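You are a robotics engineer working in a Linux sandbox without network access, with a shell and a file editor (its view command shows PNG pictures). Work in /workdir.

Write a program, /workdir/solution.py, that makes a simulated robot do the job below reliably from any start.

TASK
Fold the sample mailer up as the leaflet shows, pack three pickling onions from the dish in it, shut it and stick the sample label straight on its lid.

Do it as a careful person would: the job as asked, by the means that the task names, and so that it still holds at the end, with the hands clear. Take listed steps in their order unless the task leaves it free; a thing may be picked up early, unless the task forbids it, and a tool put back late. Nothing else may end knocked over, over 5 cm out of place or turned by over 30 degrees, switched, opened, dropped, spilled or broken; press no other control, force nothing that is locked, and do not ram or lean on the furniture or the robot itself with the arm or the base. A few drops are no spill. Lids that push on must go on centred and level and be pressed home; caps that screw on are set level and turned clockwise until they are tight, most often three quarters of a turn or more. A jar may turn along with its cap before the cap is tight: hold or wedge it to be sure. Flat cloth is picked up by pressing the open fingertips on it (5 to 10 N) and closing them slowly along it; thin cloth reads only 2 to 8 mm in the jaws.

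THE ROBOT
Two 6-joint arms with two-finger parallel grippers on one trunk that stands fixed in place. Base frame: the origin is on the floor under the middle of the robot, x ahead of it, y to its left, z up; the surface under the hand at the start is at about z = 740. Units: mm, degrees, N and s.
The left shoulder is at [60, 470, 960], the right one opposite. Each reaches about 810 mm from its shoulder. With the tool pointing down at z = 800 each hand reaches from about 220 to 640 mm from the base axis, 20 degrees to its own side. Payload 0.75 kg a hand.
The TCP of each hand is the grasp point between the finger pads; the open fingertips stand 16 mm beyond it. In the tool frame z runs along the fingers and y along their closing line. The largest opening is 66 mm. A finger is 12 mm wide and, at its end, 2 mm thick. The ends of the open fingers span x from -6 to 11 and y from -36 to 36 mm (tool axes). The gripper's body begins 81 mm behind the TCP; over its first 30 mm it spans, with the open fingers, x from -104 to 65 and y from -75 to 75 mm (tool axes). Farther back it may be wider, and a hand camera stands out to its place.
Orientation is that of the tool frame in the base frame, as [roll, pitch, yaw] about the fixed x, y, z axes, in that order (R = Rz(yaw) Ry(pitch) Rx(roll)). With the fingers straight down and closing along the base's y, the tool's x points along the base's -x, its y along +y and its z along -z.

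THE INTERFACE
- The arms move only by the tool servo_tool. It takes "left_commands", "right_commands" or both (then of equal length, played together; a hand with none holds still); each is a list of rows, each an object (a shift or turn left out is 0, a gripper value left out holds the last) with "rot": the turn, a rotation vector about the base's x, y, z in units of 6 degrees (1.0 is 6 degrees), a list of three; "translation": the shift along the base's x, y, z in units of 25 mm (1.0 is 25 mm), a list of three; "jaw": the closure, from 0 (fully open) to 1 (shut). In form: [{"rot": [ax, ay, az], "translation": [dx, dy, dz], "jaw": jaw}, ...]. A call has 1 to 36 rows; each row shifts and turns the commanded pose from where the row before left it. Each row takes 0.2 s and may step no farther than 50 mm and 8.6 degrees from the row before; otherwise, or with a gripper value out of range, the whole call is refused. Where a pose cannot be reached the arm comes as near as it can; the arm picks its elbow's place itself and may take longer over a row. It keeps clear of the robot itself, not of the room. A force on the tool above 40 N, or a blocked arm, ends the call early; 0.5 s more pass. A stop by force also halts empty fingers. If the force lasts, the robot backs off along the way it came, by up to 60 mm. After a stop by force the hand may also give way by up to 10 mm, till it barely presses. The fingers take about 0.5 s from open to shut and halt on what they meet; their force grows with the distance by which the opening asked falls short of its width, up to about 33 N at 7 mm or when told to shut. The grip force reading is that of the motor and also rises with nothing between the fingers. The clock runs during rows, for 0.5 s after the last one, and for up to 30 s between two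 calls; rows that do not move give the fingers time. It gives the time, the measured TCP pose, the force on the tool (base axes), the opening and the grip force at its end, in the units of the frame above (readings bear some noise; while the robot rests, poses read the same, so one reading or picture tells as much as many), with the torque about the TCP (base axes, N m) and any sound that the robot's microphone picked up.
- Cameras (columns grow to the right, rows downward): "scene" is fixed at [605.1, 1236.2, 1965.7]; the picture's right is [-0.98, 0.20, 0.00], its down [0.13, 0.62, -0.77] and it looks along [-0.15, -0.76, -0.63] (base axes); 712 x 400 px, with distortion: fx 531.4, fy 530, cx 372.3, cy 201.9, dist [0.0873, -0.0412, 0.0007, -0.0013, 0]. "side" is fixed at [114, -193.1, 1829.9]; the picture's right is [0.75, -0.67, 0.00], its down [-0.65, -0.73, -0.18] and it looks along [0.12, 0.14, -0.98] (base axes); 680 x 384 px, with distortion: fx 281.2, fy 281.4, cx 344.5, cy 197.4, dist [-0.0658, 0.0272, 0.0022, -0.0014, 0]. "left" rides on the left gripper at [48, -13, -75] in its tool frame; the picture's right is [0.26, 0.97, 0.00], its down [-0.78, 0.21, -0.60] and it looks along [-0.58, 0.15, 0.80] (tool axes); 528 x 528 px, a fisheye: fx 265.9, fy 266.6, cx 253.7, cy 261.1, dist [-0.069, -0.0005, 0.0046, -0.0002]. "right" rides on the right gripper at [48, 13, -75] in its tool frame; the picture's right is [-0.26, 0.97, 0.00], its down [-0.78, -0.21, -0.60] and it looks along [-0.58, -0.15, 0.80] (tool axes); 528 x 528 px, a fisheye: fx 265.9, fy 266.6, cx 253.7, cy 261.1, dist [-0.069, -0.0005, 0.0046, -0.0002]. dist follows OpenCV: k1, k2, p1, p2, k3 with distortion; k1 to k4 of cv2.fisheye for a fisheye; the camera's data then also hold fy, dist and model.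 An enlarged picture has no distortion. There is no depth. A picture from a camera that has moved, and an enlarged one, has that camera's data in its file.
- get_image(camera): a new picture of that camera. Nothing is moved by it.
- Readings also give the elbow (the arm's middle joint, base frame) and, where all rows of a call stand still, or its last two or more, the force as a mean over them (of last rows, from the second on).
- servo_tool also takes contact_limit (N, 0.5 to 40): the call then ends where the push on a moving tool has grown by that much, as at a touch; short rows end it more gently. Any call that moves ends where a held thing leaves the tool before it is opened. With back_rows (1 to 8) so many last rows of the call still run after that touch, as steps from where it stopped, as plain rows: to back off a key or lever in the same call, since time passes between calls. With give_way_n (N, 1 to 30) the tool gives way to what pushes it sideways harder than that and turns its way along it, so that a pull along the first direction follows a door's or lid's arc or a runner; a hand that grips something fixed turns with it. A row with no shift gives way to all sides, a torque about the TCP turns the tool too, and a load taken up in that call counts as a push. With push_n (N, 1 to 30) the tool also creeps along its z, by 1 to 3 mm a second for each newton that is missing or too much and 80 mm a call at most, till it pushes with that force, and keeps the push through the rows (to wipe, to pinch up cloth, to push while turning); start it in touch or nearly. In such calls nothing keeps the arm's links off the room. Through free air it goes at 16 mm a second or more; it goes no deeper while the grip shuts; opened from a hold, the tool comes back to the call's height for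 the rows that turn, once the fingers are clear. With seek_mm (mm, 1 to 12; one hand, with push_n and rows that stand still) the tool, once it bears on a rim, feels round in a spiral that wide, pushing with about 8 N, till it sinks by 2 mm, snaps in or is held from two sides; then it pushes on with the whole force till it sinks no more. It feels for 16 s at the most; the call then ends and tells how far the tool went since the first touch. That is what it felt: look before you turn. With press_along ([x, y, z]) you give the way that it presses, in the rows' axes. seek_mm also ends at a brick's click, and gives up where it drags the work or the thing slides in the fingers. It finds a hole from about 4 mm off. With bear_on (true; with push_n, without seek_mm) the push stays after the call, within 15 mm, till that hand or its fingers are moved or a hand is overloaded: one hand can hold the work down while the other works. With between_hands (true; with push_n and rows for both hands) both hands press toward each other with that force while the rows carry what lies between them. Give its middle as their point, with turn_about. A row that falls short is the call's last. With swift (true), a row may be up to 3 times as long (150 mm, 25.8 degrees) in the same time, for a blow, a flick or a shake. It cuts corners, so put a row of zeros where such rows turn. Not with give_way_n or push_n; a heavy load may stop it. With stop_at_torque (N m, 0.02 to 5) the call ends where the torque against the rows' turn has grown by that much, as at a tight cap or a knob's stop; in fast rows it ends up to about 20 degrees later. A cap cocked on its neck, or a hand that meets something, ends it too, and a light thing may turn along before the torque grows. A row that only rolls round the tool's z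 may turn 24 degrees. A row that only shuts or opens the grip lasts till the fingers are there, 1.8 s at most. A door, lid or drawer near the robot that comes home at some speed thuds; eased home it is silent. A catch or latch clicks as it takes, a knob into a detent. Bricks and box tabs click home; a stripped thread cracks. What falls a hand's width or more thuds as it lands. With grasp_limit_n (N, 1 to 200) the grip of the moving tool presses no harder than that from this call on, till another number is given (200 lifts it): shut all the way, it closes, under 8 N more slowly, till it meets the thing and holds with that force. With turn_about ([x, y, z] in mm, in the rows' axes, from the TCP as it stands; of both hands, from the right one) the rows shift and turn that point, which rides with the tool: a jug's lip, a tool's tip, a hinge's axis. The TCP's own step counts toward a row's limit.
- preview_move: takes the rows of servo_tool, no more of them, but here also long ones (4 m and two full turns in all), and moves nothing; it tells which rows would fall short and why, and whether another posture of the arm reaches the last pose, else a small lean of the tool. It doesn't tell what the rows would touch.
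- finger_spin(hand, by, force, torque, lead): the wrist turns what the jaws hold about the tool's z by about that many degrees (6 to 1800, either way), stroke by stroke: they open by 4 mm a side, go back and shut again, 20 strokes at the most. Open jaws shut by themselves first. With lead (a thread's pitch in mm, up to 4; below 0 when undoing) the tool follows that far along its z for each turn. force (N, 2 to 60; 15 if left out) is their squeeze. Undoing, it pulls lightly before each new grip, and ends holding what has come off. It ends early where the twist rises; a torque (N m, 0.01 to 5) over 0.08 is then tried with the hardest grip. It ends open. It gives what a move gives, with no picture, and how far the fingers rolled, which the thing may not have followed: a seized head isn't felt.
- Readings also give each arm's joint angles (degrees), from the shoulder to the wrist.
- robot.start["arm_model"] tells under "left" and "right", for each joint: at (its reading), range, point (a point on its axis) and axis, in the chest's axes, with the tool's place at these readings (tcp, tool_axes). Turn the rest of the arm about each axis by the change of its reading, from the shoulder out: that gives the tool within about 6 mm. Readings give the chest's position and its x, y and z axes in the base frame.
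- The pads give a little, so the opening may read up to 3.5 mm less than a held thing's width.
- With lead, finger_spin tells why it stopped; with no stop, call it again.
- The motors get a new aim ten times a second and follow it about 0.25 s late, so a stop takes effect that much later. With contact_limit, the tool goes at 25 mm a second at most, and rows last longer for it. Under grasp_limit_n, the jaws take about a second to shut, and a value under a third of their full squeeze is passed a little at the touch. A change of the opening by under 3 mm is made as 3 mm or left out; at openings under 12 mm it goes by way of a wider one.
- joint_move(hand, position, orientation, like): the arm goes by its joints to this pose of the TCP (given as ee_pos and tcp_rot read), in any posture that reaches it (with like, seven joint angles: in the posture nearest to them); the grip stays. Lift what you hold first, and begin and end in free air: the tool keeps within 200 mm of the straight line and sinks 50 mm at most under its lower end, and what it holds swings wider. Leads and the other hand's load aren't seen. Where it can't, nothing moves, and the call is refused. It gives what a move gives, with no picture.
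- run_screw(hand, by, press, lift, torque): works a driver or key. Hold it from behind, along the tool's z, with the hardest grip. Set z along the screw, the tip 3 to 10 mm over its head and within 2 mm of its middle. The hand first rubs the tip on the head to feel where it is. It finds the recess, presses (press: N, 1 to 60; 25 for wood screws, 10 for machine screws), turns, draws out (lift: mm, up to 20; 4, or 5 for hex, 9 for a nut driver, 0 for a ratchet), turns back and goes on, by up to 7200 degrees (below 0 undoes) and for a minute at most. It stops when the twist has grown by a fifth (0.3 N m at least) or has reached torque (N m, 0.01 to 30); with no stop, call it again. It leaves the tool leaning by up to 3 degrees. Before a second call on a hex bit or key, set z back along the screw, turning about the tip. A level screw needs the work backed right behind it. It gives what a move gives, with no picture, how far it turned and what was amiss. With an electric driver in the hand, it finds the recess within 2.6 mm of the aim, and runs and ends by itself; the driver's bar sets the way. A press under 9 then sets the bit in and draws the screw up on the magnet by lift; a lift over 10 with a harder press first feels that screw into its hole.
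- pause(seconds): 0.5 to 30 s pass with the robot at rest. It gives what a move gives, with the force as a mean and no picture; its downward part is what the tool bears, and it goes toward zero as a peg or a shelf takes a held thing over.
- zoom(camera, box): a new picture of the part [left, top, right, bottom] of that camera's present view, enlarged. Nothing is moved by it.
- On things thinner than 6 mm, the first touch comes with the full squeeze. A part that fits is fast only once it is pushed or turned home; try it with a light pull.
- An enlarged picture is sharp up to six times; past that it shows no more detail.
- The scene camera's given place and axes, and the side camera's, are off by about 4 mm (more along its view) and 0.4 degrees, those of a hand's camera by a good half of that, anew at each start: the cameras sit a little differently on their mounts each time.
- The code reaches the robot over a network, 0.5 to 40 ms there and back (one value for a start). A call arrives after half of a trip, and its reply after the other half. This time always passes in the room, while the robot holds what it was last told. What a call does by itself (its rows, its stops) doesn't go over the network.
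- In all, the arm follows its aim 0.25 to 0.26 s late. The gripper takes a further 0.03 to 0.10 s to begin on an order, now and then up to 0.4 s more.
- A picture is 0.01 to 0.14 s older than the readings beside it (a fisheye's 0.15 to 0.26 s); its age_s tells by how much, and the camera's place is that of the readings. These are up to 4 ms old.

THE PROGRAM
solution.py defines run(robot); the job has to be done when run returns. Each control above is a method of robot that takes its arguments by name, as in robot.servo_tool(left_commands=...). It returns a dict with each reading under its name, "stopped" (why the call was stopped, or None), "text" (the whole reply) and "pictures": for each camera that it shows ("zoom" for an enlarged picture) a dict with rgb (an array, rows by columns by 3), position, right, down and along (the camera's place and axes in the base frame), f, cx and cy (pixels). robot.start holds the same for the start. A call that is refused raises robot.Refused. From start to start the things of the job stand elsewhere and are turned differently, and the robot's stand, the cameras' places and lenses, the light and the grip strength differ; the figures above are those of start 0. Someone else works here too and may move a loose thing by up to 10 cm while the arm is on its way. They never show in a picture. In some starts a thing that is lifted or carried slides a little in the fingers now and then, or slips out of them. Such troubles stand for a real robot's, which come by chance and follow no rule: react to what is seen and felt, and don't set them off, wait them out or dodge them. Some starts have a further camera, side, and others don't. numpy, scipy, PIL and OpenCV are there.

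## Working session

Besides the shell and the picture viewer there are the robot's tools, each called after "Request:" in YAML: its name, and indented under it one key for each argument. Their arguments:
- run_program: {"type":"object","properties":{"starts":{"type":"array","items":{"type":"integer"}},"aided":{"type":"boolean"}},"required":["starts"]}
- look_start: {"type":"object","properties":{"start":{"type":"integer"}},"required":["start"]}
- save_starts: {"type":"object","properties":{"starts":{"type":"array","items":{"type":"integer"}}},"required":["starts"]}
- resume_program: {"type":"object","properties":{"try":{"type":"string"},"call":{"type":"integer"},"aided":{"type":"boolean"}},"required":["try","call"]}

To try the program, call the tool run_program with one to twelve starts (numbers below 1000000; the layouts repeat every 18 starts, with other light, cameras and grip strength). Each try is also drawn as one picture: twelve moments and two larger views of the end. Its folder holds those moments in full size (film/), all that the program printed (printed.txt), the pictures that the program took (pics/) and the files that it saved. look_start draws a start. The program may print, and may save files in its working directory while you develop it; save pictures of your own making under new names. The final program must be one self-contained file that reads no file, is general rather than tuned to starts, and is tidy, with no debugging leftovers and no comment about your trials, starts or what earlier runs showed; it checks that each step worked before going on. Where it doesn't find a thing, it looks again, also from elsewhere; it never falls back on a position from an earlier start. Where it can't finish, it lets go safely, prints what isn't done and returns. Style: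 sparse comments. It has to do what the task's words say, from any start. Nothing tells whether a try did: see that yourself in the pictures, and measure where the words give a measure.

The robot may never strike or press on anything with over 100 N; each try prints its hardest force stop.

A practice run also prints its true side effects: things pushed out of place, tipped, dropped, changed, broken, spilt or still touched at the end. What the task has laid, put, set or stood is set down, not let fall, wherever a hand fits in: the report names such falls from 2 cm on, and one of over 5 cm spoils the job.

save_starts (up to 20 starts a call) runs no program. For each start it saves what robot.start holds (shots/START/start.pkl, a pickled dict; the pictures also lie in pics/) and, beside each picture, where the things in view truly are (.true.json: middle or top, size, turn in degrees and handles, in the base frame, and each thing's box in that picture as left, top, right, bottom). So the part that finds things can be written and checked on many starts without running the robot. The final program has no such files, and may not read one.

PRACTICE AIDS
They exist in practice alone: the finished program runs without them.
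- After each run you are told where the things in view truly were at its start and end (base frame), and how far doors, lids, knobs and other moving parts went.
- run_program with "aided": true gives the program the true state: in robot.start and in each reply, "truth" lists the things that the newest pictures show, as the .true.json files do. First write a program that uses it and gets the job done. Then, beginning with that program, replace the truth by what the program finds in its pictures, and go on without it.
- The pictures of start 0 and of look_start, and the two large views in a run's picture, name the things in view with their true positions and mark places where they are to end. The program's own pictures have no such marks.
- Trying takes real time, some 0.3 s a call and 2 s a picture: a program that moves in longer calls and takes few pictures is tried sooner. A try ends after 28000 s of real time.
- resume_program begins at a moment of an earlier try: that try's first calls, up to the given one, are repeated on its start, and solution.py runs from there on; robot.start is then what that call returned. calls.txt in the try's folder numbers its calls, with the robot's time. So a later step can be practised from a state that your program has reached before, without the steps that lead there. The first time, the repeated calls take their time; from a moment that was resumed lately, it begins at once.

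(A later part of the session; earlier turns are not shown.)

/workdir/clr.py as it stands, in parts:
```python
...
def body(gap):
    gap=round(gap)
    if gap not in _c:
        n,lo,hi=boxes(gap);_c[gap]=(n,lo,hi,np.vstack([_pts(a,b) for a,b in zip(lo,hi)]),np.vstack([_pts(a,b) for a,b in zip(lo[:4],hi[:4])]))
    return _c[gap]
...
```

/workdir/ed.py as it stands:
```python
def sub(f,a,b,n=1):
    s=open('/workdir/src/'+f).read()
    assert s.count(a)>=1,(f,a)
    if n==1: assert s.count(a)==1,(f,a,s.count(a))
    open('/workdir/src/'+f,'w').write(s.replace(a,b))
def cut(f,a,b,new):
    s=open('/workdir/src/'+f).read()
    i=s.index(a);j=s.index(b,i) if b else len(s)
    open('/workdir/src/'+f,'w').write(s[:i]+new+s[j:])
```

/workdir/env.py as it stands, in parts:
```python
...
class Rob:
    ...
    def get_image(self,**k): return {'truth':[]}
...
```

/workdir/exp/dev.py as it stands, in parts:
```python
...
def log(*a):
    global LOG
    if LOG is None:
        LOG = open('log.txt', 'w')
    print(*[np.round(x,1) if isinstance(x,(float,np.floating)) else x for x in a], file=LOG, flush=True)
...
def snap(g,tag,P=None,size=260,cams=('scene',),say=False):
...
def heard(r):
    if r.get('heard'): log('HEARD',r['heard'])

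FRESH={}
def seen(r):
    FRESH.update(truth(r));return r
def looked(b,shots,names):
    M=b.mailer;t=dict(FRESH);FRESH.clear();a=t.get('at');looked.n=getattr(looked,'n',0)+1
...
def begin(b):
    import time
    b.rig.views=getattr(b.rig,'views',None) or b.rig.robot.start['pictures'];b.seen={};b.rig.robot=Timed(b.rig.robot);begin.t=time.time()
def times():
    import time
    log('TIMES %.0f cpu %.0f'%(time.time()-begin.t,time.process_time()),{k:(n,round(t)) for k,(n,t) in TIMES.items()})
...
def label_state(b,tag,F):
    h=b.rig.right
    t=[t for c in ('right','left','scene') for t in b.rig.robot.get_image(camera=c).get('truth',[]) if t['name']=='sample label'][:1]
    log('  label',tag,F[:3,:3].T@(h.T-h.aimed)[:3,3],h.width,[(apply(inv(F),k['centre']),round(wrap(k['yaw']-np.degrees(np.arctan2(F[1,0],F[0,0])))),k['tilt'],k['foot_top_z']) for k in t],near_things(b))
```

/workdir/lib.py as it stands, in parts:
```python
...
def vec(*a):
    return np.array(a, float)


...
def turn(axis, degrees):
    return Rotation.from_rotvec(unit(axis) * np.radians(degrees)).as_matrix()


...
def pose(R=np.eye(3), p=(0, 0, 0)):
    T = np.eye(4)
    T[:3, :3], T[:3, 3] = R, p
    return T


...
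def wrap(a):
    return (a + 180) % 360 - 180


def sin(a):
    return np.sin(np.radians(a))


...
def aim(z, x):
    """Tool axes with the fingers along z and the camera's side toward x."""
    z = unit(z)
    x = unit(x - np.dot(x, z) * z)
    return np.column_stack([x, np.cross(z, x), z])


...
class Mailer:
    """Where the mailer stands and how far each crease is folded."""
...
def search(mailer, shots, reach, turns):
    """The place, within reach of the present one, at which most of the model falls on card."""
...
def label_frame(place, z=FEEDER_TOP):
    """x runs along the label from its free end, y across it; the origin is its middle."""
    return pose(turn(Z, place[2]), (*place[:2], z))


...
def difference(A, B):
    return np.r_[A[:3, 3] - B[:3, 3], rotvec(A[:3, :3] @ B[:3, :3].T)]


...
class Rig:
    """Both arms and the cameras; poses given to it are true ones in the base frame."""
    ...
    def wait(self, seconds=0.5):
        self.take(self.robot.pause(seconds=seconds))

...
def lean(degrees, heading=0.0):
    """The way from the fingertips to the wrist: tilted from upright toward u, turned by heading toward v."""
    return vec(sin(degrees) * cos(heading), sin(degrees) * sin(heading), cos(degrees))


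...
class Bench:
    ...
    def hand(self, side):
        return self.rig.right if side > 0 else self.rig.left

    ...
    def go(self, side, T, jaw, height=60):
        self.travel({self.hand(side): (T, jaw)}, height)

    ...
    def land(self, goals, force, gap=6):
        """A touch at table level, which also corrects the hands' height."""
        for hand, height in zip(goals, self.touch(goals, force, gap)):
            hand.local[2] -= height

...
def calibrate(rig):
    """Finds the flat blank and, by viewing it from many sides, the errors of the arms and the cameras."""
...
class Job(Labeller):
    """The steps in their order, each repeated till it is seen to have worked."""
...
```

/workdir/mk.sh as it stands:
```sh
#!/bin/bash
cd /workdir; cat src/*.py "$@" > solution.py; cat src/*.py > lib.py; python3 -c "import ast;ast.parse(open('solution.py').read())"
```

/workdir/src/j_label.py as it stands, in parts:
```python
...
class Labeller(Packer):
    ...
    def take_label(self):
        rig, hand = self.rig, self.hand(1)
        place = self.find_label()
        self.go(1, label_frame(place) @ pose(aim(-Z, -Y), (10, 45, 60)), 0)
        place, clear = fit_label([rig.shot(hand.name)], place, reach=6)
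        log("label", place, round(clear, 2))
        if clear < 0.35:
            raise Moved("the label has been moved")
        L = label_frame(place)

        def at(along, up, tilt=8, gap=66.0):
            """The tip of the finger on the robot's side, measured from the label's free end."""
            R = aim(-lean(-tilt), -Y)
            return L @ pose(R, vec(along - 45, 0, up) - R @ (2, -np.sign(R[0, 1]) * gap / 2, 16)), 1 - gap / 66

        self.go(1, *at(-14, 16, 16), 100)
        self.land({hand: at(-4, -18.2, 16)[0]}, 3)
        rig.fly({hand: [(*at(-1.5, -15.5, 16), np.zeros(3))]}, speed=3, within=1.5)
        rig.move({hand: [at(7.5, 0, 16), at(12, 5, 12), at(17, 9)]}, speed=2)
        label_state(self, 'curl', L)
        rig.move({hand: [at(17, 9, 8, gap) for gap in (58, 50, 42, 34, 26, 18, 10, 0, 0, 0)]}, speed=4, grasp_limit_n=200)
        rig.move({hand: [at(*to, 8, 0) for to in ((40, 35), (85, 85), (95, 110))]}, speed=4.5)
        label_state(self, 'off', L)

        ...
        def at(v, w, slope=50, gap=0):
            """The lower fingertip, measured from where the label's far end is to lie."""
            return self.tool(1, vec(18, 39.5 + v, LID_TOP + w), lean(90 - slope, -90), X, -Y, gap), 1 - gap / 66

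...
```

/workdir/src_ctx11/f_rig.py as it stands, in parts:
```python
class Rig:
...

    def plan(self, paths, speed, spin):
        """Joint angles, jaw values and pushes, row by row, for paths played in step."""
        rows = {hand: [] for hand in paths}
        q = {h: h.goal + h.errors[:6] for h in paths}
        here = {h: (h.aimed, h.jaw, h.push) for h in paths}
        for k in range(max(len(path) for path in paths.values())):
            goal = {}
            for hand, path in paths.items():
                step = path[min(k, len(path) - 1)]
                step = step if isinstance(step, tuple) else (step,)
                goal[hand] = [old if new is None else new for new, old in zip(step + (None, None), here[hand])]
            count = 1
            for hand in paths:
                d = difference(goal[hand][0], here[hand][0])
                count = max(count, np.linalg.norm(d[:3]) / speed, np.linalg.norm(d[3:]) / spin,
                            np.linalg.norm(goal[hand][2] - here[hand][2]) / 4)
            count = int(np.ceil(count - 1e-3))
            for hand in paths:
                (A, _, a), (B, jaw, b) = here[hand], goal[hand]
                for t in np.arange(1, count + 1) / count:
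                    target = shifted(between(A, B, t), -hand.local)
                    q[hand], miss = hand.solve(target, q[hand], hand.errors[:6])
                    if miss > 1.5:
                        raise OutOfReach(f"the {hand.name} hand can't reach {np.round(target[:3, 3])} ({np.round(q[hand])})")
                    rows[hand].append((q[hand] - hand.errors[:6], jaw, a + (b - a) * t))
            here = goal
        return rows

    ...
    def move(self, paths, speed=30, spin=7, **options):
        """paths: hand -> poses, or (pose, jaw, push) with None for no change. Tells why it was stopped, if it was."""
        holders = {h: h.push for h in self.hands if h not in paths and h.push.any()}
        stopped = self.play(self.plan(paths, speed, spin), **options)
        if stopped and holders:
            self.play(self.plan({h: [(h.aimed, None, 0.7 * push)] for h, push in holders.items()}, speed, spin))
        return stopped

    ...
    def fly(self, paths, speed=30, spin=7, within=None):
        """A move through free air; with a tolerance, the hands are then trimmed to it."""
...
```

```bash
cd /workdir && cat > exp/e43.py <<'E'
def run(robot):
    rig=Rig(robot);job=Job(rig,None);begin(job);hand=rig.right
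    job.mailer=Mailer(300,0,-90)
    t=[t for c in ('scene',) for t in robot.get_image(camera=c)['truth'] if t['name']=='sample label'][0]
    L=label_frame(vec(t['centre'][0],t['centre'][1],wrap(t['yaw']+90)))
    for cam in (-Y,Y):
      job.go(1,L@pose(aim(-Z,cam),(30,45,70)),0)
      for side in (-45,-30,-15,0,10,20,35,50):
       out=[]
       for tilt in (4,8,12,16):
        for along,up,gap in ((-4,-66*sin(tilt),66),(15,9,0)):
            R=turn(X,-side)@aim(-lean(-tilt),cam)
            T=L@pose(R,vec(along-45,0,up)-R@(2,-np.sign(R[0,1])*gap/2,16))
            d=difference(T,hand.read)
            r=robot.preview_move(right_commands=[{'translation':(d[:3]/25).tolist(),'rot':(d[3:]/6).tolist(),'jaw':1-gap/66}])
            m=re.search(r'row 1: (.*?); short by ([\d.]+)',r['text'])
            out.append('%s%s'%(m[1][-4:],m[2]) if m else 'ok' if 'every row' in r['text'] else '?')
       log(cam[1],side,*out)
    log(r.keys())
    from PIL import Image
    snap(rig,'x',vec(200,-440,880),400,('scene',))
E
./mk.sh exp/dev.py exp/e43.py
```

```text
(no output)
```

Request:
run_program:
  starts: [121]
  aided: true

```text
start 121: the program ran to its end; ended at 14 s after 135 calls; force stops 0; side effects: none; picture: runs/128_start121/film.png
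truly, at the start (base frame, mm): sample mailer middle [324.0, -72.0, 741.0], turned -81.0 degrees; pickling onion middle [346.0, 261.0, 765.0], turned -86.0 degrees; sample mailer inside top [328.0, -72.0, 743.0], turned -81.0 degrees; pickling onion middle [271.0, 261.0, 764.0], turned -86.0 degrees; pickling onion middle [422.0, 270.0, 763.0], turned -86.0 degrees; sample label middle [254.0, -446.0, 815.0], turned -94.0 degrees; sample mailer front wall middle [236.0, -87.0, 741.0], turned to 0.0 degrees (shut 90.0, open 0.0); sample mailer right front ear middle [257.0, -205.0, 741.0], turned to -0.0 degrees (shut 90.0, open 0.0); sample mailer left front ear middle [218.0, 32.0, 741.0], turned to -0.0 degrees (shut 90.0, open 0.0); sample mailer left inner wall middle [291.0, 127.0, 741.0], turned to 0.0 degrees (shut 90.0, open 0.0); sample mailer right outer wall middle [345.0, -202.0, 741.0], turned to -0.0 degrees (shut 90.0, open 0.0); sample mailer back wall middle [412.0, -58.0, 741.0], turned to -0.0 degrees (shut 90.0, open 0.0); dish middle [346.0, 265.0, 749.0], turned -86.0 degrees; sample mailer left outer wall middle [302.0, 57.0, 741.0], turned to -0.0 degrees (shut 90.0, open 0.0); sample mailer left wall top middle [297.0, 92.0, 741.0], turned to 0.0 degrees (shut 90.0, open 0.0); sample mailer right wall top middle [351.0, -237.0, 741.0], turned to 0.0 degrees (shut 90.0, open 0.0)
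truly, at the end (base frame, mm): sample mailer middle [324.0, -72.0, 741.0], turned -81.0 degrees; pickling onion middle [346.0, 261.0, 765.0], turned -86.0 degrees; sample mailer inside top [328.0, -72.0, 743.0], turned -81.0 degrees; pickling onion middle [271.0, 261.0, 764.0], turned -86.0 degrees; pickling onion middle [422.0, 270.0, 763.0], turned -86.0 degrees; sample label middle [254.0, -446.0, 815.0], turned -94.0 degrees; label feeder middle [292.0, -449.0, 777.0], turned -94.0 degrees; sample mailer right inner wall middle [357.0, -272.0, 741.0], turned to 0.0 degrees (shut 90.0, open 0.0); sample mailer right wall top middle [351.0, -237.0, 741.0], turned to 0.0 degrees (shut 90.0, open 0.0); sample mailer right front ear middle [257.0, -205.0, 741.0], turned to -0.0 degrees (shut 90.0, open 0.0); sample mailer right outer wall middle [345.0, -202.0, 741.0], turned to -0.0 degrees (shut 90.0, open 0.0); sample mailer right back ear middle [430.0, -177.0, 741.0], turned to 0.0 degrees (shut 90.0, open 0.0); sample mailer left inner wall middle [291.0, 127.0, 741.0], turned to 0.0 degrees (shut 90.0, open 0.0); dish middle [346.0, 265.0, 749.0], turned -86.0 degrees; sample mailer left wall top middle [297.0, 92.0, 741.0], turned to 0.0 degrees (shut 90.0, open 0.0); sample mailer front wall middle [236.0, -87.0, 741.0], turned to 0.0 degrees (shut 90.0, open 0.0)
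truly, parts that move: sample mailer front wall turns from 90 (shut) to 0 (open) degrees: 0 at the start, 0 to 0 on the way, 0 at the end; sample mailer right front ear turns from 90 (shut) to 0 (open) degrees: -0 at the start, -0 to -0 on the way, -0 at the end; sample mailer left front ear turns from 90 (shut) to 0 (open) degrees: -0 at the start, -0 to -0 on the way, -0 at the end; sample mailer left inner wall turns from 90 (shut) to 0 (open) degrees: 0 at the start, 0 to 0 on the way, 0 at the end; sample mailer right outer wall turns from 90 (shut) to 0 (open) degrees: -0 at the start, -0 to -0 on the way, -0 at the end; sample mailer back wall turns from 90 (shut) to 0 (open) degrees: -0 at the start, -0 to -0 on the way, -0 at the end; sample mailer left outer wall turns from 90 (shut) to 0 (open) degrees: -0 at the start, -0 to -0 on the way, -0 at the end; sample mailer left wall top turns from 90 (shut) to 0 (open) degrees: 0 at the start, 0 to 0 on the way, 0 at the end
```

```bash
cd /workdir && cat runs/128_start121/log.txt; cat runs/128_start121/printed.txt | tail -5; ls runs/128_start121/snap
```

```text
-1.0 -45 body21.0 body24.0 body26.0 body28.0 body33.0 body31.0 body38.0 body33.0
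-1.0 -30 body12.0 body16.0 body19.0 body20.0 body25.0 body24.0 body30.0 body28.0
-1.0 -15 body4.0 body8.0 body10.0 body12.0 body18.0 body18.0 body26.0 body24.0
-1.0 0 ok body4.0 body7.0 body10.0 body15.0 body15.0 body23.0 body21.0
-1.0 10 ok body4.0 body5.0 body8.0 body14.0 body14.0 body20.0 body19.0
-1.0 20 ok ok body4.0 body6.0 body11.0 body11.0 body19.0 body17.0
-1.0 35 ok ok ok body4.0 body6.0 body9.0 body14.0 body14.0
-1.0 50 ok ok body5.0 body6.0 body11.0 body8.0 body16.0 body11.0
1.0 -45 body20.0 body24.0 body26.0 body28.0 body32.0 body31.0 body37.0 body34.0
1.0 -30 body12.0 body16.0 body18.0 body20.0 body24.0 body24.0 body30.0 body28.0
1.0 -15 body3.0 body6.0 body9.0 body10.0 body16.0 body17.0 body25.0 body24.0
1.0 0 ok ok body6.0 body7.0 body15.0 body14.0 body22.0 body20.0
1.0 10 ok ok body4.0 body6.0 body13.0 body13.0 body20.0 body18.0
1.0 20 ok ok ok ok body10.0 body10.0 body17.0 body16.0
1.0 35 ok ok ok ok ok body6.0 body10.0 body13.0
1.0 50 ok ok ok ok body7.0 body5.0 body12.0 body7.0
dict_keys(['stopped', 'text', 'right hand would fall short', 'truth', 'pictures'])
001_x_scene.png
```

View /workdir/runs/128_start121/snap/001_x_scene.png

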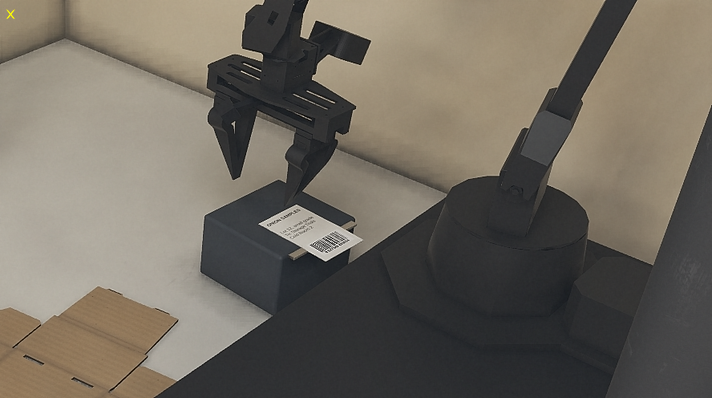

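```bash
cd /workdir && python3 - <<'E'
from ed import *
cut('j_label.py',"        def at(along, up, tilt=8, gap=66.0):","        label_state(self, 'off', L)",'''        def at(R, along, up, gap=66.0):
            """The middle of the pad on the robot's side, measured from the label's free end."""
            return L @ pose(R, vec(along - 45, 0, up) - R @ (2, -np.sign(R[0, 1]) * gap / 2, 0))

        for tilt, askew in ((16, 0), (11, 16), (6, 22), (2, 26)):
            first, last = (turn(X, -a) @ turn(Z, -a) @ aim(-lean(-t), -Y) for t, a in ((tilt, askew), (tilt - 6, 0)))
            low = -16 * first[2, 2] - 66 * abs(first[2, 1])
            if rig.reaches(hand, at(first, -14, low)) and rig.reaches(hand, at(last, 6, 23, 0)):
                break
        log("stance", tilt, low)
        self.go(1, at(first, -18, 32), 0, 100)
        self.land({hand: at(first, -8.5, low)}, 3)
        rig.fly({hand: [(at(first, -6, low + 2.5), 0, np.zeros(3))]}, speed=3, within=1.5)
        rig.move({hand: [at(first, 4, 16), at(last, 11, 23)]}, speed=2, spin=3)
        label_state(self, 'curl', L)
        gaps = [*range(66, 11, -6), 0, 0, 0, 0]
        rig.move({hand: [(at(last, 11, 23, gap), 1 - late / 66) for late, gap in zip(gaps, gaps[1:])]}, speed=6.5, grasp_limit_n=200)
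        label_state(self, 'shut', L)
        rig.move({hand: [at(last, *to, 0) for to in ((36, 52), (80, 102), (92, 128))]}, speed=4.5)
''')
sub('j_label.py',"free=63","free=69")
sub('f_rig.py','''    def plan(self, paths''','''    def reaches(self, hand, T):
        """Whether the arm can go to a pose nearby without meeting the robot's body."""
        d = difference(T, hand.T)
        row = {"translation": (d[:3] / 25).tolist(), "rot": (d[3:] / 6).tolist()}
        return "fall short" not in self.robot.preview_move(**{hand.name + "_commands": [row]})["text"]

    def plan(self, paths''')
E
cat > exp/e42.py <<'E'
def run(robot):
    rig=Rig(robot);job=Job(rig,None);begin(job)
    job.mailer=calibrate(rig);hand=rig.right
    job.take_label()
    times()
E
./mk.sh exp/dev.py exp/e42.py
```

```text
(no output)
```

Request:
run_program:
  starts: [121,124,108,112,31]
  aided: true

```text
start 121: the program ran to its end; ended at 63 s after 62 calls; force stops 0; side effects: ship label is still touched; picture: runs/129_start121/film.png
truly, at the start (base frame, mm): sample mailer middle [324.0, -72.0, 741.0], turned -81.0 degrees; pickling onion middle [346.0, 261.0, 765.0], turned -86.0 degrees; sample mailer inside top [328.0, -72.0, 743.0], turned -81.0 degrees; pickling onion middle [271.0, 261.0, 764.0], turned -86.0 degrees; pickling onion middle [422.0, 270.0, 763.0], turned -86.0 degrees; sample label middle [254.0, -446.0, 815.0], turned -94.0 degrees; sample mailer front wall middle [236.0, -87.0, 741.0], turned to 0.0 degrees (shut 90.0, open 0.0); sample mailer right front ear middle [257.0, -205.0, 741.0], turned to -0.0 degrees (shut 90.0, open 0.0); sample mailer left front ear middle [218.0, 32.0, 741.0], turned to -0.0 degrees (shut 90.0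, open 0.0); sample mailer left inner wall middle [291.0, 127.0, 741.0], turned to 0.0 degrees (shut 90.0, open 0.0); sample mailer right outer wall middle [345.0, -202.0, 741.0], turned to -0.0 degrees (shut 90.0, open 0.0); sample mailer back wall middle [412.0, -58.0, 741.0], turned to -0.0 degrees (shut 90.0, open 0.0); dish middle [346.0, 265.0, 749.0], turned -86.0 degrees; sample mailer left outer wall middle [302.0, 57.0, 741.0], turned to -0.0 degrees (shut 90.0, open 0.0); sample mailer left wall top middle [297.0, 92.0, 741.0], turned to 0.0 degrees (shut 90.0, open 0.0); sample mailer right wall top middle [351.0, -237.0, 741.0], turned to 0.0 degrees (shut 90.0, open 0.0)
truly, at the end (base frame, mm): sample mailer middle [324.0, -72.0, 741.0], turned -81.0 degrees; pickling onion middle [346.0, 261.0, 765.0], turned -86.0 degrees; sample mailer inside top [328.0, -72.0, 743.0], turned -81.0 degrees; pickling onion middle [271.0, 261.0, 764.0], turned -86.0 degrees; pickling onion middle [422.0, 270.0, 763.0], turned -86.0 degrees; sample label middle [297.0, -449.0, 911.0], turned -94.0 degrees; label feeder middle [292.0, -449.0, 777.0], turned -94.0 degrees; dish middle [346.0, 265.0, 749.0], turned -86.0 degrees; sample mailer right inner wall middle [357.0, -272.0, 741.0], turned to 0.0 degrees (shut 90.0, open 0.0); sample mailer right wall top middle [351.0, -237.0, 741.0], turned to 0.0 degrees (shut 90.0, open 0.0); sample mailer left inner wall middle [291.0, 127.0, 741.0], turned to 0.0 degrees (shut 90.0, open 0.0); sample mailer right front ear middle [257.0, -205.0, 741.0], turned to -0.0 degrees (shut 90.0, open 0.0); sample mailer right outer wall middle [345.0, -202.0, 741.0], turned to -0.0 degrees (shut 90.0, open 0.0); sample mailer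 left wall top middle [297.0, 92.0, 741.0], turned to 0.0 degrees (shut 90.0, open 0.0); sample mailer right back ear middle [430.0, -177.0, 741.0], turned to 0.0 degrees (shut 90.0, open 0.0); sample mailer left outer wall middle [302.0, 57.0, 741.0], turned to -0.0 degrees (shut 90.0, open 0.0)
truly, parts that move: sample mailer front wall turns from 90 (shut) to 0 (open) degrees: 0 at the start, 0 to 0 on the way, 0 at the end; sample mailer right front ear turns from 90 (shut) to 0 (open) degrees: -0 at the start, -0 to -0 on the way, -0 at the end; sample mailer left front ear turns from 90 (shut) to 0 (open) degrees: -0 at the start, -0 to -0 on the way, -0 at the end; sample mailer left inner wall turns from 90 (shut) to 0 (open) degrees: 0 at the start, 0 to 0 on the way, 0 at the end; sample mailer right outer wall turns from 90 (shut) to 0 (open) degrees: -0 at the start, -0 to -0 on the way, -0 at the end; sample mailer back wall turns from 90 (shut) to 0 (open) degrees: -0 at the start, -0 to -0 on the way, -0 at the end; sample mailer left outer wall turns from 90 (shut) to 0 (open) degrees: -0 at the start, -0 to -0 on the way, -0 at the end; sample mailer left wall top turns from 90 (shut) to 0 (open) degrees: 0 at the start, 0 to 0 on the way, 0 at the end

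start 124: the program ran to its end; ended at 60 s after 59 calls; force stops 0; side effects: ship label is still touched; picture: runs/129_start124/film.png
truly, at the start (base frame, mm): sample mailer middle [251.0, -28.0, 741.0], turned -77.0 degrees; pickling onion middle [300.0, 266.0, 763.0], turned 99.0 degrees; sample mailer inside top [255.0, -27.0, 743.0], turned -77.0 degrees; pickling onion middle [374.0, 282.0, 765.0], turned 99.0 degrees; pickling onion middle [450.0, 288.0, 764.0], turned 99.0 degrees; sample label middle [319.0, -439.0, 815.0], turned -66.0 degrees; dish middle [375.0, 277.0, 749.0], turned 99.0 degrees; sample mailer back wall middle [338.0, -7.0, 741.0], turned to -0.0 degrees (shut 90.0, open 0.0); sample mailer right outer wall middle [281.0, -155.0, 741.0], turned to -0.0 degrees (shut 90.0, open 0.0); sample mailer right back ear middle [364.0, -124.0, 741.0], turned to 0.0 degrees (shut 90.0, open 0.0); sample mailer front wall middle [165.0, -49.0, 741.0], turned to 0.0 degrees (shut 90.0, open 0.0); sample mailer left lid wing middle [397.0, 121.0, 741.0], turned to 0.0 degrees (shut 90.0, open 0.0); sample mailer right wall top middle [290.0, -190.0, 741.0], turned to 0.0 degrees (shut 90.0, open 0.0); sample mailer right front ear middle [194.0, -165.0, 741.0], turned to -0.0 degrees (shut 90.0, open 0.0); sample mailer right inner wall middle [298.0, -225.0, 741.0], turned to 0.0 degrees (shut 90.0, open 0.0); sample mailer lid middle [422.0, 13.0, 741.0], turned to -0.0 degrees (shut 90.0, open 0.0)
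truly, at the end (base frame, mm): sample mailer middle [251.0, -28.0, 741.0], turned -77.0 degrees; pickling onion middle [300.0, 266.0, 763.0], turned 99.0 degrees; sample mailer inside top [255.0, -27.0, 743.0], turned -77.0 degrees; pickling onion middle [374.0, 282.0, 765.0], turned 99.0 degrees; pickling onion middle [450.0, 288.0, 764.0], turned 99.0 degrees; sample label middle [367.0, -417.0, 907.0], turned -67.0 degrees; label feeder middle [354.0, -424.0, 777.0], turned -66.0 degrees; dish middle [375.0, 277.0, 749.0], turned 99.0 degrees; sample mailer right inner wall middle [298.0, -225.0, 741.0], turned to 0.0 degrees (shut 90.0, open 0.0); sample mailer right wall top middle [290.0, -190.0, 741.0], turned to 0.0 degrees (shut 90.0, open 0.0); sample mailer left inner wall middle [204.0, 169.0, 741.0], turned to 0.0 degrees (shut 90.0, open 0.0); sample mailer left lid wing middle [397.0, 121.0, 741.0], turned to 0.0 degrees (shut 90.0, open 0.0); sample mailer left back ear middle [308.0, 109.0, 741.0], turned to 0.0 degrees (shut 90.0, open 0.0); sample mailer left wall top middle [212.0, 134.0, 741.0], turned to 0.0 degrees (shut 90.0, open 0.0); sample mailer right outer wall middle [281.0, -155.0, 741.0], turned to -0.0 degrees (shut 90.0, open 0.0); sample mailer left outer wall middle [220.0, 99.0, 741.0], turned to -0.0 degrees (shut 90.0, open 0.0)
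truly, parts that move: sample mailer back wall turns from 90 (shut) to 0 (open) degrees: -0 at the start, -0 to -0 on the way, -0 at the end; sample mailer right outer wall turns from 90 (shut) to 0 (open) degrees: -0 at the start, -0 to -0 on the way, -0 at the end; sample mailer right back ear turns from 90 (shut) to 0 (open) degrees: 0 at the start, 0 to 0 on the way, 0 at the end; sample mailer front wall turns from 90 (shut) to 0 (open) degrees: 0 at the start, 0 to 0 on the way, 0 at the end; sample mailer left lid wing turns from 90 (shut) to 0 (open) degrees: 0 at the start, 0 to 0 on the way, 0 at the end; sample mailer right wall top turns from 90 (shut) to 0 (open) degrees: 0 at the start, 0 to 0 on the way, 0 at the end; sample mailer right front ear turns from 90 (shut) to 0 (open) degrees: -0 at the start, -0 to -0 on the way, -0 at the end; sample mailer right inner wall turns from 90 (shut) to 0 (open) degrees: 0 at the start, 0 to 0 on the way, 0 at the end

start 108: the program ran to its end; ended at 64 s after 62 calls; force stops 0; side effects: ship label is still touched; picture: runs/129_start108/film.png
truly, at the start (base frame, mm): sample mailer middle [288.0, 24.0, 741.0], turned -59.0 degrees; pickling onion middle [442.0, 295.0, 763.0], turned -97.0 degrees; sample mailer inside top [292.0, 27.0, 743.0], turned -59.0 degrees; pickling onion middle [291.0, 313.0, 764.0], turned -97.0 degrees; pickling onion middle [366.0, 299.0, 765.0], turned -97.0 degrees; sample label middle [315.0, -438.0, 815.0], turned -63.0 degrees; sample mailer right outer wall middle [356.0, -88.0, 741.0], turned to -0.0 degrees (shut 90.0, open 0.0); sample mailer right wall top middle [374.0, -119.0, 741.0], turned to 0.0 degrees (shut 90.0, open 0.0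); sample mailer right back ear middle [425.0, -33.0, 741.0], turned to 0.0 degrees (shut 90.0, open 0.0); sample mailer right front ear middle [275.0, -124.0, 741.0], turned to -0.0 degrees (shut 90.0, open 0.0); sample mailer right inner wall middle [392.0, -149.0, 741.0], turned to 0.0 degrees (shut 90.0, open 0.0); sample mailer back wall middle [365.0, 70.0, 741.0], turned to -0.0 degrees (shut 90.0, open 0.0); sample mailer front wall middle [212.0, -21.0, 741.0], turned to 0.0 degrees (shut 90.0, open 0.0); sample mailer left lid wing middle [382.0, 211.0, 741.0], turned to 0.0 degrees (shut 90.0, open 0.0); dish middle [366.0, 304.0, 749.0], turned -97.0 degrees; sample mailer left back ear middle [301.0, 172.0, 741.0], turned to 0.0 degrees (shut 90.0, open 0.0)
truly, at the end (base frame, mm): sample mailer middle [288.0, 24.0, 741.0], turned -59.0 degrees; pickling onion middle [442.0, 295.0, 763.0], turned -97.0 degrees; sample mailer inside top [292.0, 27.0, 743.0], turned -59.0 degrees; pickling onion middle [291.0, 313.0, 764.0], turned -97.0 degrees; pickling onion middle [366.0, 299.0, 765.0], turned -97.0 degrees; sample label middle [360.0, -413.0, 912.0], turned -63.0 degrees; label feeder middle [349.0, -420.0, 777.0], turned -63.0 degrees; dish middle [366.0, 304.0, 749.0], turned -97.0 degrees; sample mailer left lid wing middle [382.0, 211.0, 741.0], turned to 0.0 degrees (shut 90.0, open 0.0); sample mailer left back ear middle [301.0, 172.0, 741.0], turned to 0.0 degrees (shut 90.0, open 0.0); sample mailer left inner wall middle [184.0, 198.0, 741.0], turned to 0.0 degrees (shut 90.0, open 0.0); sample mailer left wall top middle [202.0, 167.0, 741.0], turned to 0.0 degrees (shut 90.0, open 0.0); sample mailer left outer wall middle [221.0,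 137.0, 741.0], turned to -0.0 degrees (shut 90.0, open 0.0); sample mailer right inner wall middle [392.0, -149.0, 741.0], turned to 0.0 degrees (shut 90.0, open 0.0); sample mailer lid middle [439.0, 115.0, 741.0], turned to -0.0 degrees (shut 90.0, open 0.0); sample mailer tuck flap middle [511.0, 159.0, 741.0], turned to -0.0 degrees (shut 90.0, open 0.0)
truly, parts that move: sample mailer right outer wall turns from 90 (shut) to 0 (open) degrees: -0 at the start, -0 to -0 on the way, -0 at the end; sample mailer right wall top turns from 90 (shut) to 0 (open) degrees: 0 at the start, 0 to 0 on the way, 0 at the end; sample mailer right back ear turns from 90 (shut) to 0 (open) degrees: 0 at the start, 0 to 0 on the way, 0 at the end; sample mailer right front ear turns from 90 (shut) to 0 (open) degrees: -0 at the start, -0 to -0 on the way, -0 at the end; sample mailer right inner wall turns from 90 (shut) to 0 (open) degrees: 0 at the start, 0 to 0 on the way, 0 at the end; sample mailer back wall turns from 90 (shut) to 0 (open) degrees: -0 at the start, -0 to -0 on the way, -0 at the end; sample mailer front wall turns from 90 (shut) to 0 (open) degrees: 0 at the start, 0 to 0 on the way, 0 at the end; sample mailer left lid wing turns from 90 (shut) to 0 (open) degrees: 0 at the start, 0 to 0 on the way, 0 at the end

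start 112: the program ran to its end; ended at 65 s after 64 calls; force stops 0; side effects: ship label is still touched; picture: runs/129_start112/film.png
truly, at the start (base frame, mm): sample mailer middle [253.0, -23.0, 741.0], turned -101.0 degrees; pickling onion middle [357.0, 408.0, 764.0], turned 164.0 degrees; sample mailer inside top [257.0, -23.0, 743.0], turned -101.0 degrees; pickling onion middle [313.0, 262.0, 763.0], turned 164.0 degrees; pickling onion middle [330.0, 337.0, 765.0], turned 164.0 degrees; sample label middle [316.0, -431.0, 815.0], turned -84.0 degrees; sample mailer back wall middle [341.0, -39.0, 741.0], turned to -0.0 degrees (shut 90.0, open 0.0); sample mailer lid middle [427.0, -55.0, 741.0], turned to -0.0 degrees (shut 90.0, open 0.0); sample mailer right back ear middle [317.0, -157.0, 741.0], turned to 0.0 degrees (shut 90.0, open 0.0); sample mailer right lid wing middle [406.0, -164.0, 741.0], turned to 0.0 degrees (shut 90.0, open 0.0); sample mailer left back ear middle [361.0, 79.0, 741.0], turned to 0.0 degrees (shut 90.0, open 0.0); sample mailer left lid wing middle [447.0, 54.0, 741.0], turned to 0.0 degrees (shut 90.0, open 0.0); sample mailer right outer wall middle [229.0, -151.0, 741.0], turned to -0.0 degrees (shut 90.0, open 0.0); sample mailer tuck flap middle [509.0, -70.0, 741.0], turned to -0.0 degrees (shut 90.0, open 0.0); sample mailer right wall top middle [223.0, -187.0, 741.0], turned to 0.0 degrees (shut 90.0, open 0.0); sample mailer left outer wall middle [277.0, 106.0, 741.0], turned to -0.0 degrees (shut 90.0, open 0.0)
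truly, at the end (base frame, mm): sample mailer middle [253.0, -23.0, 741.0], turned -101.0 degrees; pickling onion middle [357.0, 408.0, 764.0], turned 164.0 degrees; sample mailer inside top [257.0, -23.0, 743.0], turned -101.0 degrees; pickling onion middle [313.0, 262.0, 763.0], turned 164.0 degrees; pickling onion middle [330.0, 337.0, 765.0], turned 164.0 degrees; sample label middle [369.0, -425.0, 908.0], turned -84.0 degrees; label feeder middle [354.0, -427.0, 777.0], turned -84.0 degrees; dish middle [335.0, 335.0, 749.0], turned 164.0 degrees; sample mailer left inner wall middle [290.0, 176.0, 741.0], turned to 0.0 degrees (shut 90.0, open 0.0); sample mailer left wall top middle [284.0, 141.0, 741.0], turned to 0.0 degrees (shut 90.0, open 0.0); sample mailer right inner wall middle [216.0, -221.0, 741.0], turned to 0.0 degrees (shut 90.0, open 0.0); sample mailer right lid wing middle [406.0, -164.0, 741.0], turned to 0.0 degrees (shut 90.0, open 0.0); sample mailer left outer wall middle [277.0, 106.0, 741.0], turned to -0.0 degrees (shut 90.0, open 0.0); sample mailer right back ear middle [317.0, -157.0, 741.0], turned to 0.0 degrees (shut 90.0, open 0.0); sample mailer right wall top middle [223.0, -187.0, 741.0], turned to 0.0 degrees (shut 90.0, open 0.0); sample mailer left back ear middle [361.0, 79.0, 741.0], turned to 0.0 degrees (shut 90.0, open 0.0)
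truly, parts that move: sample mailer back wall turns from 90 (shut) to 0 (open) degrees: -0 at the start, -0 to -0 on the way, -0 at the end; sample mailer lid turns from 90 (shut) to 0 (open) degrees: -0 at the start, -0 to -0 on the way, -0 at the end; sample mailer right back ear turns from 90 (shut) to 0 (open) degrees: 0 at the start, 0 to 0 on the way, 0 at the end; sample mailer right lid wing turns from 90 (shut) to 0 (open) degrees: 0 at the start, 0 to 0 on the way, 0 at the end; sample mailer left back ear turns from 90 (shut) to 0 (open) degrees: 0 at the start, 0 to 0 on the way, 0 at the end; sample mailer left lid wing turns from 90 (shut) to 0 (open) degrees: 0 at the start, 0 to 0 on the way, 0 at the end; sample mailer right outer wall turns from 90 (shut) to 0 (open) degrees: -0 at the start, -0 to -0 on the way, -0 at the end; sample mailer tuck flap turns from 90 (shut) to 0 (open) degrees: -0 at the start, -0 to -0 on the way, -0 at the end

start 31: the program ran to its end; ended at 64 s after 64 calls; force stops 0; side effects: ship label is still touched; picture: runs/129_start31/film.png
truly, at the start (base frame, mm): sample mailer middle [324.0, -72.0, 741.0], turned -81.0 degrees; pickling onion middle [346.0, 261.0, 765.0], turned -86.0 degrees; sample mailer inside top [328.0, -72.0, 743.0], turned -81.0 degrees; pickling onion middle [271.0, 261.0, 764.0], turned -86.0 degrees; pickling onion middle [422.0, 270.0, 763.0], turned -86.0 degrees; sample label middle [254.0, -446.0, 815.0], turned -94.0 degrees; dish middle [346.0, 265.0, 749.0], turned -86.0 degrees; sample mailer left inner wall middle [291.0, 127.0, 741.0], turned to 0.0 degrees (shut 90.0, open 0.0); sample mailer right outer wall middle [345.0, -202.0, 741.0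], turned to -0.0 degrees (shut 90.0, open 0.0); sample mailer left wall top middle [297.0, 92.0, 741.0], turned to 0.0 degrees (shut 90.0, open 0.0); sample mailer right front ear middle [257.0, -205.0, 741.0], turned to -0.0 degrees (shut 90.0, open 0.0); sample mailer front wall middle [236.0, -87.0, 741.0], turned to 0.0 degrees (shut 90.0, open 0.0); sample mailer left back ear middle [391.0, 60.0, 741.0], turned to 0.0 degrees (shut 90.0, open 0.0); sample mailer right wall top middle [351.0, -237.0, 741.0], turned to 0.0 degrees (shut 90.0, open 0.0); sample mailer right back ear middle [430.0, -177.0, 741.0], turned to 0.0 degrees (shut 90.0, open 0.0); sample mailer left outer wall middle [302.0, 57.0, 741.0], turned to -0.0 degrees (shut 90.0, open 0.0)
truly, at the end (base frame, mm): sample mailer middle [324.0, -72.0, 741.0], turned -81.0 degrees; pickling onion middle [346.0, 261.0, 765.0], turned -86.0 degrees; sample mailer inside top [328.0, -72.0, 743.0], turned -81.0 degrees; pickling onion middle [271.0, 261.0, 764.0], turned -86.0 degrees; pickling onion middle [422.0, 270.0, 763.0], turned -86.0 degrees; sample label middle [301.0, -451.0, 912.0], turned -93.0 degrees; label feeder middle [291.0, -449.0, 777.0], turned -94.0 degrees; dish middle [346.0, 265.0, 749.0], turned -86.0 degrees; sample mailer right inner wall middle [357.0, -272.0, 741.0], turned to 0.0 degrees (shut 90.0, open 0.0); sample mailer right wall top middle [351.0, -237.0, 741.0], turned to 0.0 degrees (shut 90.0, open 0.0); sample mailer left inner wall middle [291.0, 127.0, 741.0], turned to 0.0 degrees (shut 90.0, open 0.0); sample mailer right front ear middle [257.0, -205.0, 741.0], turned to -0.0 degrees (shut 90.0, open 0.0); sample mailer right outer wall middle [345.0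, -202.0, 741.0], turned to -0.0 degrees (shut 90.0, open 0.0); sample mailer left wall top middle [297.0, 92.0, 741.0], turned to 0.0 degrees (shut 90.0, open 0.0); sample mailer right back ear middle [430.0, -177.0, 741.0], turned to 0.0 degrees (shut 90.0, open 0.0); sample mailer left outer wall middle [302.0, 57.0, 741.0], turned to -0.0 degrees (shut 90.0, open 0.0)
truly, parts that move: sample mailer left inner wall turns from 90 (shut) to 0 (open) degrees: 0 at the start, 0 to 0 on the way, 0 at the end; sample mailer right outer wall turns from 90 (shut) to 0 (open) degrees: -0 at the start, -0 to -0 on the way, -0 at the end; sample mailer left wall top turns from 90 (shut) to 0 (open) degrees: 0 at the start, 0 to 0 on the way, 0 at the end; sample mailer right front ear turns from 90 (shut) to 0 (open) degrees: -0 at the start, -0 to -0 on the way, -0 at the end; sample mailer front wall turns from 90 (shut) to 0 (open) degrees: 0 at the start, 0 to 0 on the way, 0 at the end; sample mailer left back ear turns from 90 (shut) to 0 (open) degrees: 0 at the start, 0 to 0 on the way, 0 at the end; sample mailer right wall top turns from 90 (shut) to 0 (open) degrees: 0 at the start, 0 to 0 on the way, 0 at the end; sample mailer right back ear turns from 90 (shut) to 0 (open) degrees: 0 at the start, 0 to 0 on the way, 0 at the end
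```

```bash
cd /workdir && for s in 121 31 124 108 112; do echo "=== $s"; grep -v "^calib\|^changed\|^look\|^TIMES" runs/129_start$s/log.txt | cut -c1-170 | sed 's/array//g'; done
```

```text
=== 121
label [ 254.4 -447.7   -3.7] 1.0
label [ 254.7 -446.5   -3.5] 0.9
stance 2 -0.5
   touch right [6.1 2.3 1.  0.7] xy [ 1.1 -0. ] [-4.8  2.5 17.3]
   touch press 3 [(([4.1, 2.4, 0.9]), np.float64(-0.4))]
  label curl [-1.9 -1.3  1. ] 66.0 [(([ 3.3, -0.3, 11. ]), -90, 0, [815.0, 837.0])] 
  label shut [-0.2  1.5 -0.1] 0.0 [(([-6.8,  2.1, 18. ]), -90, 9, [815.0, 850.0])] 
  label off [-1.3 -1.5  0. ] 0.0 [(([42.4,  0.1, 96. ]), -90, 93, [866.0, 956.0])] 
=== 31
label [ 254.4 -448.3   -3.9] 1.0
label [ 254.2 -447.5   -3.1] 1.0
stance 2 -0.5
   touch right [ 6.   2.3  0.6  0.1 -0.3] xy [1.1 0.3] [-5.9  3.8 28.7]
   touch press 3 [(([ 4.3,  0.5, -1.7]), np.float64(-1.1))]
  label curl [ 0.3 -0.6 -0.4] 66.0 [(([ 4.8,  0.8, 12. ]), -91, 0, [815.0, 840.0])] 
  label shut [1.3 0.6 0.1] 0.2 [(([-3.2,  0.3, 19. ]), -91, 13, [815.0, 852.0])] 
  label off [ 1.6 -0.6 -0.7] 0.2 [(([46.9, -1. , 97. ]), -90, 93, [867.0, 957.0])] 
=== 124
label [ 326.3 -441.7   24. ] 0.9
label [ 326.8 -441.2   24.1] 0.8
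stance 16 -2.8
   touch right [ 6.5  2.4  0.3 -0.3 -0.7] xy [ 3.4 -0.1] [-8.5 -1.8 21.5]
   touch press 3 [(([ 2.5,  0.3, -0.9]), np.float64(-0.7))]
  label curl [-2.1 -0.5 -0.4] 66.0 [(([-1.8,  5.4, 11. ]), -90, 0, [815.0, 837.0])] 
  label shut [ 9.3 -0.4  6.1] 1.2 [(([ 3.6,  5.2, 14. ]), -90, 0, [815.0, 844.0])] 
  label off [-0.4  0.1  0.9] 0.3 [(([46.6,  5.7, 92. ]), -91, 81, [863.0, 952.0])] 
=== 108
label [ 308.3 -435.7   27. ] 0.7
label [ 310.1 -435.7   27.1] 0.6
stance 16 -2.8
   touch right [6.  1.9 1.6 1.4] xy [1.9 1.3] [-4.7 -3.7 16.4]
   touch press 3 [(([ 2.4,  0.4, -1.1]), np.float64(-0.6))]
  label curl [-0.7  0.5 -1. ] 66.1 [(([ 7.8, -4.3, 12. ]), -90, 0, [815.0, 838.0])] 
  label shut [ 0.8  0.2 -0.2] 0.0 [(([ 0.6, -2.9, 18. ]), -90, 12, [815.0, 851.0])] 
  label off [-0.9  0.3 -0.5] 0.3 [(([54.8, -2.5, 97. ]), -90, 81, [867.0, 956.0])] 
=== 112
label [ 312.4 -435.3    5.7] 0.8
label [ 312.2 -435.1    5.8] 0.8
stance 16 -2.8
   touch right [4.6 1.8 0.8 0.6] xy [ 0.1 -0.5] [-5.7 -2.5 19.2]
   touch press 3 [(([ 4. ,  0.6, -4.4]), np.float64(-0.5))]
  label curl [-1.8  0.3 -1.5] 66.0 [(([ 9.2,  3.2, 11. ]), -90, 0, [815.0, 837.0])] 
  label shut [-0.1  1.4  1.4] 0.0 [(([ 3.2,  3.8, 16. ]), -90, 4, [815.0, 847.0])] 
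  label off [-0.4  1.1  1.1] 0.0 [(([57.5,  4.3, 93. ]), -90, 81, [863.0, 952.0])] 
```

```bash
cd /workdir && python3 - <<'E'
s=open('exp/dev.py').read()
s=s.replace("""    if r.get('heard'): log('HEARD',r['heard'])""","""    if r.get('heard'): log('HEARD',r['heard'])
    for k,v in r.items():
        if 'short' in k or 'reach' in k or 'note' in k: log('SHORT',k,str(v)[:200])
    heard.keys=getattr(heard,'keys',set());new=set(r)-heard.keys
    if new and heard.keys: log('KEYS',{k:str(r[k])[:150] for k in new})
    heard.keys|=set(r)""")
open('exp/dev.py','w').write(s)
E
cat > exp/e42.py <<'E'
def run(robot):
    rig=Rig(robot);job=Job(rig,None);begin(job)
    job.mailer=calibrate(rig);hand=rig.right
    global label_state
    old=label_state
    def label_state(b,tag,F):
        old(b,tag,F);log(hand.q.round(1),(hand.goal-hand.q).round(1),hand.force,(hand.command-hand.read)[:3,3],hand.lag)
        if tag=='shut':
            log(rig.reply['text'][:400]);snap(rig,tag,hand.T[:3,3],90,('scene','right'));rig.wait(1);old(b,tag,F)
    job.take_label()
    times()
E
./mk.sh exp/dev.py exp/e42.py
```

```text
(no output)
```

Request:
run_program:
  starts: [124]
  aided: true

```text
start 124: the program ran to its end; ended at 63 s after 65 calls; force stops 0; side effects: ship label is still touched; picture: runs/130_start124/film.png
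truly, at the start (base frame, mm): sample mailer middle [251.0, -28.0, 741.0], turned -77.0 degrees; pickling onion middle [300.0, 266.0, 763.0], turned 99.0 degrees; sample mailer inside top [255.0, -27.0, 743.0], turned -77.0 degrees; pickling onion middle [374.0, 282.0, 765.0], turned 99.0 degrees; pickling onion middle [450.0, 288.0, 764.0], turned 99.0 degrees; sample label middle [319.0, -439.0, 815.0], turned -66.0 degrees; dish middle [375.0, 277.0, 749.0], turned 99.0 degrees; sample mailer back wall middle [338.0, -7.0, 741.0], turned to -0.0 degrees (shut 90.0, open 0.0); sample mailer right outer wall middle [281.0, -155.0, 741.0], turned to -0.0 degrees (shut 90.0, open 0.0); sample mailer right back ear middle [364.0, -124.0, 741.0], turned to 0.0 degrees (shut 90.0, open 0.0); sample mailer front wall middle [165.0, -49.0, 741.0], turned to 0.0 degrees (shut 90.0, open 0.0); sample mailer left lid wing middle [397.0, 121.0, 741.0], turned to 0.0 degrees (shut 90.0, open 0.0); sample mailer right wall top middle [290.0, -190.0, 741.0], turned to 0.0 degrees (shut 90.0, open 0.0); sample mailer right front ear middle [194.0, -165.0, 741.0], turned to -0.0 degrees (shut 90.0, open 0.0); sample mailer right inner wall middle [298.0, -225.0, 741.0], turned to 0.0 degrees (shut 90.0, open 0.0); sample mailer lid middle [422.0, 13.0, 741.0], turned to -0.0 degrees (shut 90.0, open 0.0)
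truly, at the end (base frame, mm): sample mailer middle [251.0, -28.0, 741.0], turned -77.0 degrees; pickling onion middle [300.0, 266.0, 763.0], turned 99.0 degrees; sample mailer inside top [255.0, -27.0, 743.0], turned -77.0 degrees; pickling onion middle [374.0, 282.0, 765.0], turned 99.0 degrees; pickling onion middle [450.0, 288.0, 764.0], turned 99.0 degrees; sample label middle [368.0, -416.0, 899.0], turned -66.0 degrees; label feeder middle [354.0, -424.0, 777.0], turned -66.0 degrees; dish middle [375.0, 277.0, 749.0], turned 99.0 degrees; sample mailer right inner wall middle [298.0, -225.0, 741.0], turned to 0.0 degrees (shut 90.0, open 0.0); sample mailer right wall top middle [290.0, -190.0, 741.0], turned to 0.0 degrees (shut 90.0, open 0.0); sample mailer left inner wall middle [204.0, 169.0, 741.0], turned to 0.0 degrees (shut 90.0, open 0.0); sample mailer left lid wing middle [397.0, 121.0, 741.0], turned to 0.0 degrees (shut 90.0, open 0.0); sample mailer left back ear middle [308.0, 109.0, 741.0], turned to 0.0 degrees (shut 90.0, open 0.0); sample mailer left wall top middle [212.0, 134.0, 741.0], turned to 0.0 degrees (shut 90.0, open 0.0); sample mailer right outer wall middle [281.0, -155.0, 741.0], turned to -0.0 degrees (shut 90.0, open 0.0); sample mailer left outer wall middle [220.0, 99.0, 741.0], turned to -0.0 degrees (shut 90.0, open 0.0)
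truly, parts that move: sample mailer back wall turns from 90 (shut) to 0 (open) degrees: -0 at the start, -0 to -0 on the way, -0 at the end; sample mailer right outer wall turns from 90 (shut) to 0 (open) degrees: -0 at the start, -0 to -0 on the way, -0 at the end; sample mailer right back ear turns from 90 (shut) to 0 (open) degrees: 0 at the start, 0 to 0 on the way, 0 at the end; sample mailer front wall turns from 90 (shut) to 0 (open) degrees: 0 at the start, 0 to 0 on the way, 0 at the end; sample mailer left lid wing turns from 90 (shut) to 0 (open) degrees: 0 at the start, 0 to 0 on the way, 0 at the end; sample mailer right wall top turns from 90 (shut) to 0 (open) degrees: 0 at the start, 0 to 0 on the way, 0 at the end; sample mailer right front ear turns from 90 (shut) to 0 (open) degrees: -0 at the start, -0 to -0 on the way, -0 at the end; sample mailer right inner wall turns from 90 (shut) to 0 (open) degrees: 0 at the start, 0 to 0 on the way, 0 at the end
```

```bash
cd /workdir && for s in 124; do grep -v "^calib\|^changed\|^look\|^TIMES" runs/130_start$s/log.txt | cut -c1-270 | sed 's/array//g'; done; ls runs/130_start124/snap
```

```text
KEYS {'right_mean force': '[0.65, 0.65, 3.62]', 'left_mean force': '[1.16, -0.59, -3.32]'}
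label [ 325.7 -441.7   23.6] 0.9
label [ 325.9 -440.9   24.3] 0.9
stance 16 -2.8
   touch right [ 6.1  2.6  0.7 -0.5 -0.8] xy [ 3.  -0.1] [-5.4 -1.2 17.4]
   touch press 3 [(([ 4.1,  0.3, -1.5]), np.float64(-0.6))]
  label curl [-0.5 -0.1  0. ] 66.0 [(([-0.1,  4.3, 12. ]), -90, 0, [815.0, 838.0])] 
[   2.7   -5.3  143.7    9.3   33.9 -117.1] [-0.1  0.2 -0.3  0.3  0.4 -0.5] [-5.8 -0.9  0.3] [4.8 1.2 2.8] [0.2 0.7 0.4 0.1 0.2 0.1 0.7 0.5 0.4 0.4 0.2 0.7 0.4]
  label shut [ 7.9 -0.6  6.6] 1.6 [(([ 3.,  4., 14.]), -90, 0, [815.0, 844.0])] 
[  -0.1  -10.4  149.4   11.8   31.4 -122. ] [-0.6  1.2  0.2 -0.8  1.1 -0. ] [6.4 4.5 3.7] [-4.8 -2.9 -3. ] [0.2 0.7 0.4 0.1 0.2 0.1 0.7 0.5 0.4 0.4 0.2 0.7 0.4]
time: 54.4
left_ee_pos: [331.6, 349.7, 963.9]
left_tcp_rot: [-179.5, 0.5, -179.7]
left_ft_force: [0.7, -1.2, -1.2]
left_mean force: [1.48, -0.66, -0.91]
left_moment: [-0.01, -0.05, -0.01]
left_gripper_width: 66.0
left_grasp_force: 0.2
left_joint angles: [23.8, -8.9, 0.0, 118.7, 0.2, 69.5, 23.9]
left_elbow: [72.1, 464.7, 1265.9]
right_ee_pos: [296.1, -449.4, 843.9]
right_tcp_rot: [-168.3, 1.9, -67.
  label shut [ 8.4 -0.7  6.9] 1.6 [(([ 4.3,  4.5, 14. ]), -90, 0, [815.0, 844.0])] 
  label off [-0.7 -0.1  0.6] 0.3 [(([48.6,  5.4, 84. ]), -90, 81, [855.0, 943.0])] 
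[   6.2  -10.6  125.3    6.4   57.2 -110.3] [-0.2  0.5 -0.3  0.3  0.2 -0.4] [ 0.9  0.  -6.3] [5.2 1.5 9.7] [0.2 0.7 0.4 0.1 0.2 0.1 0.7 0.5 0.4 0.4 0.2 0.7 0.4]
001_shut_scene.png
002_shut_right.png
```

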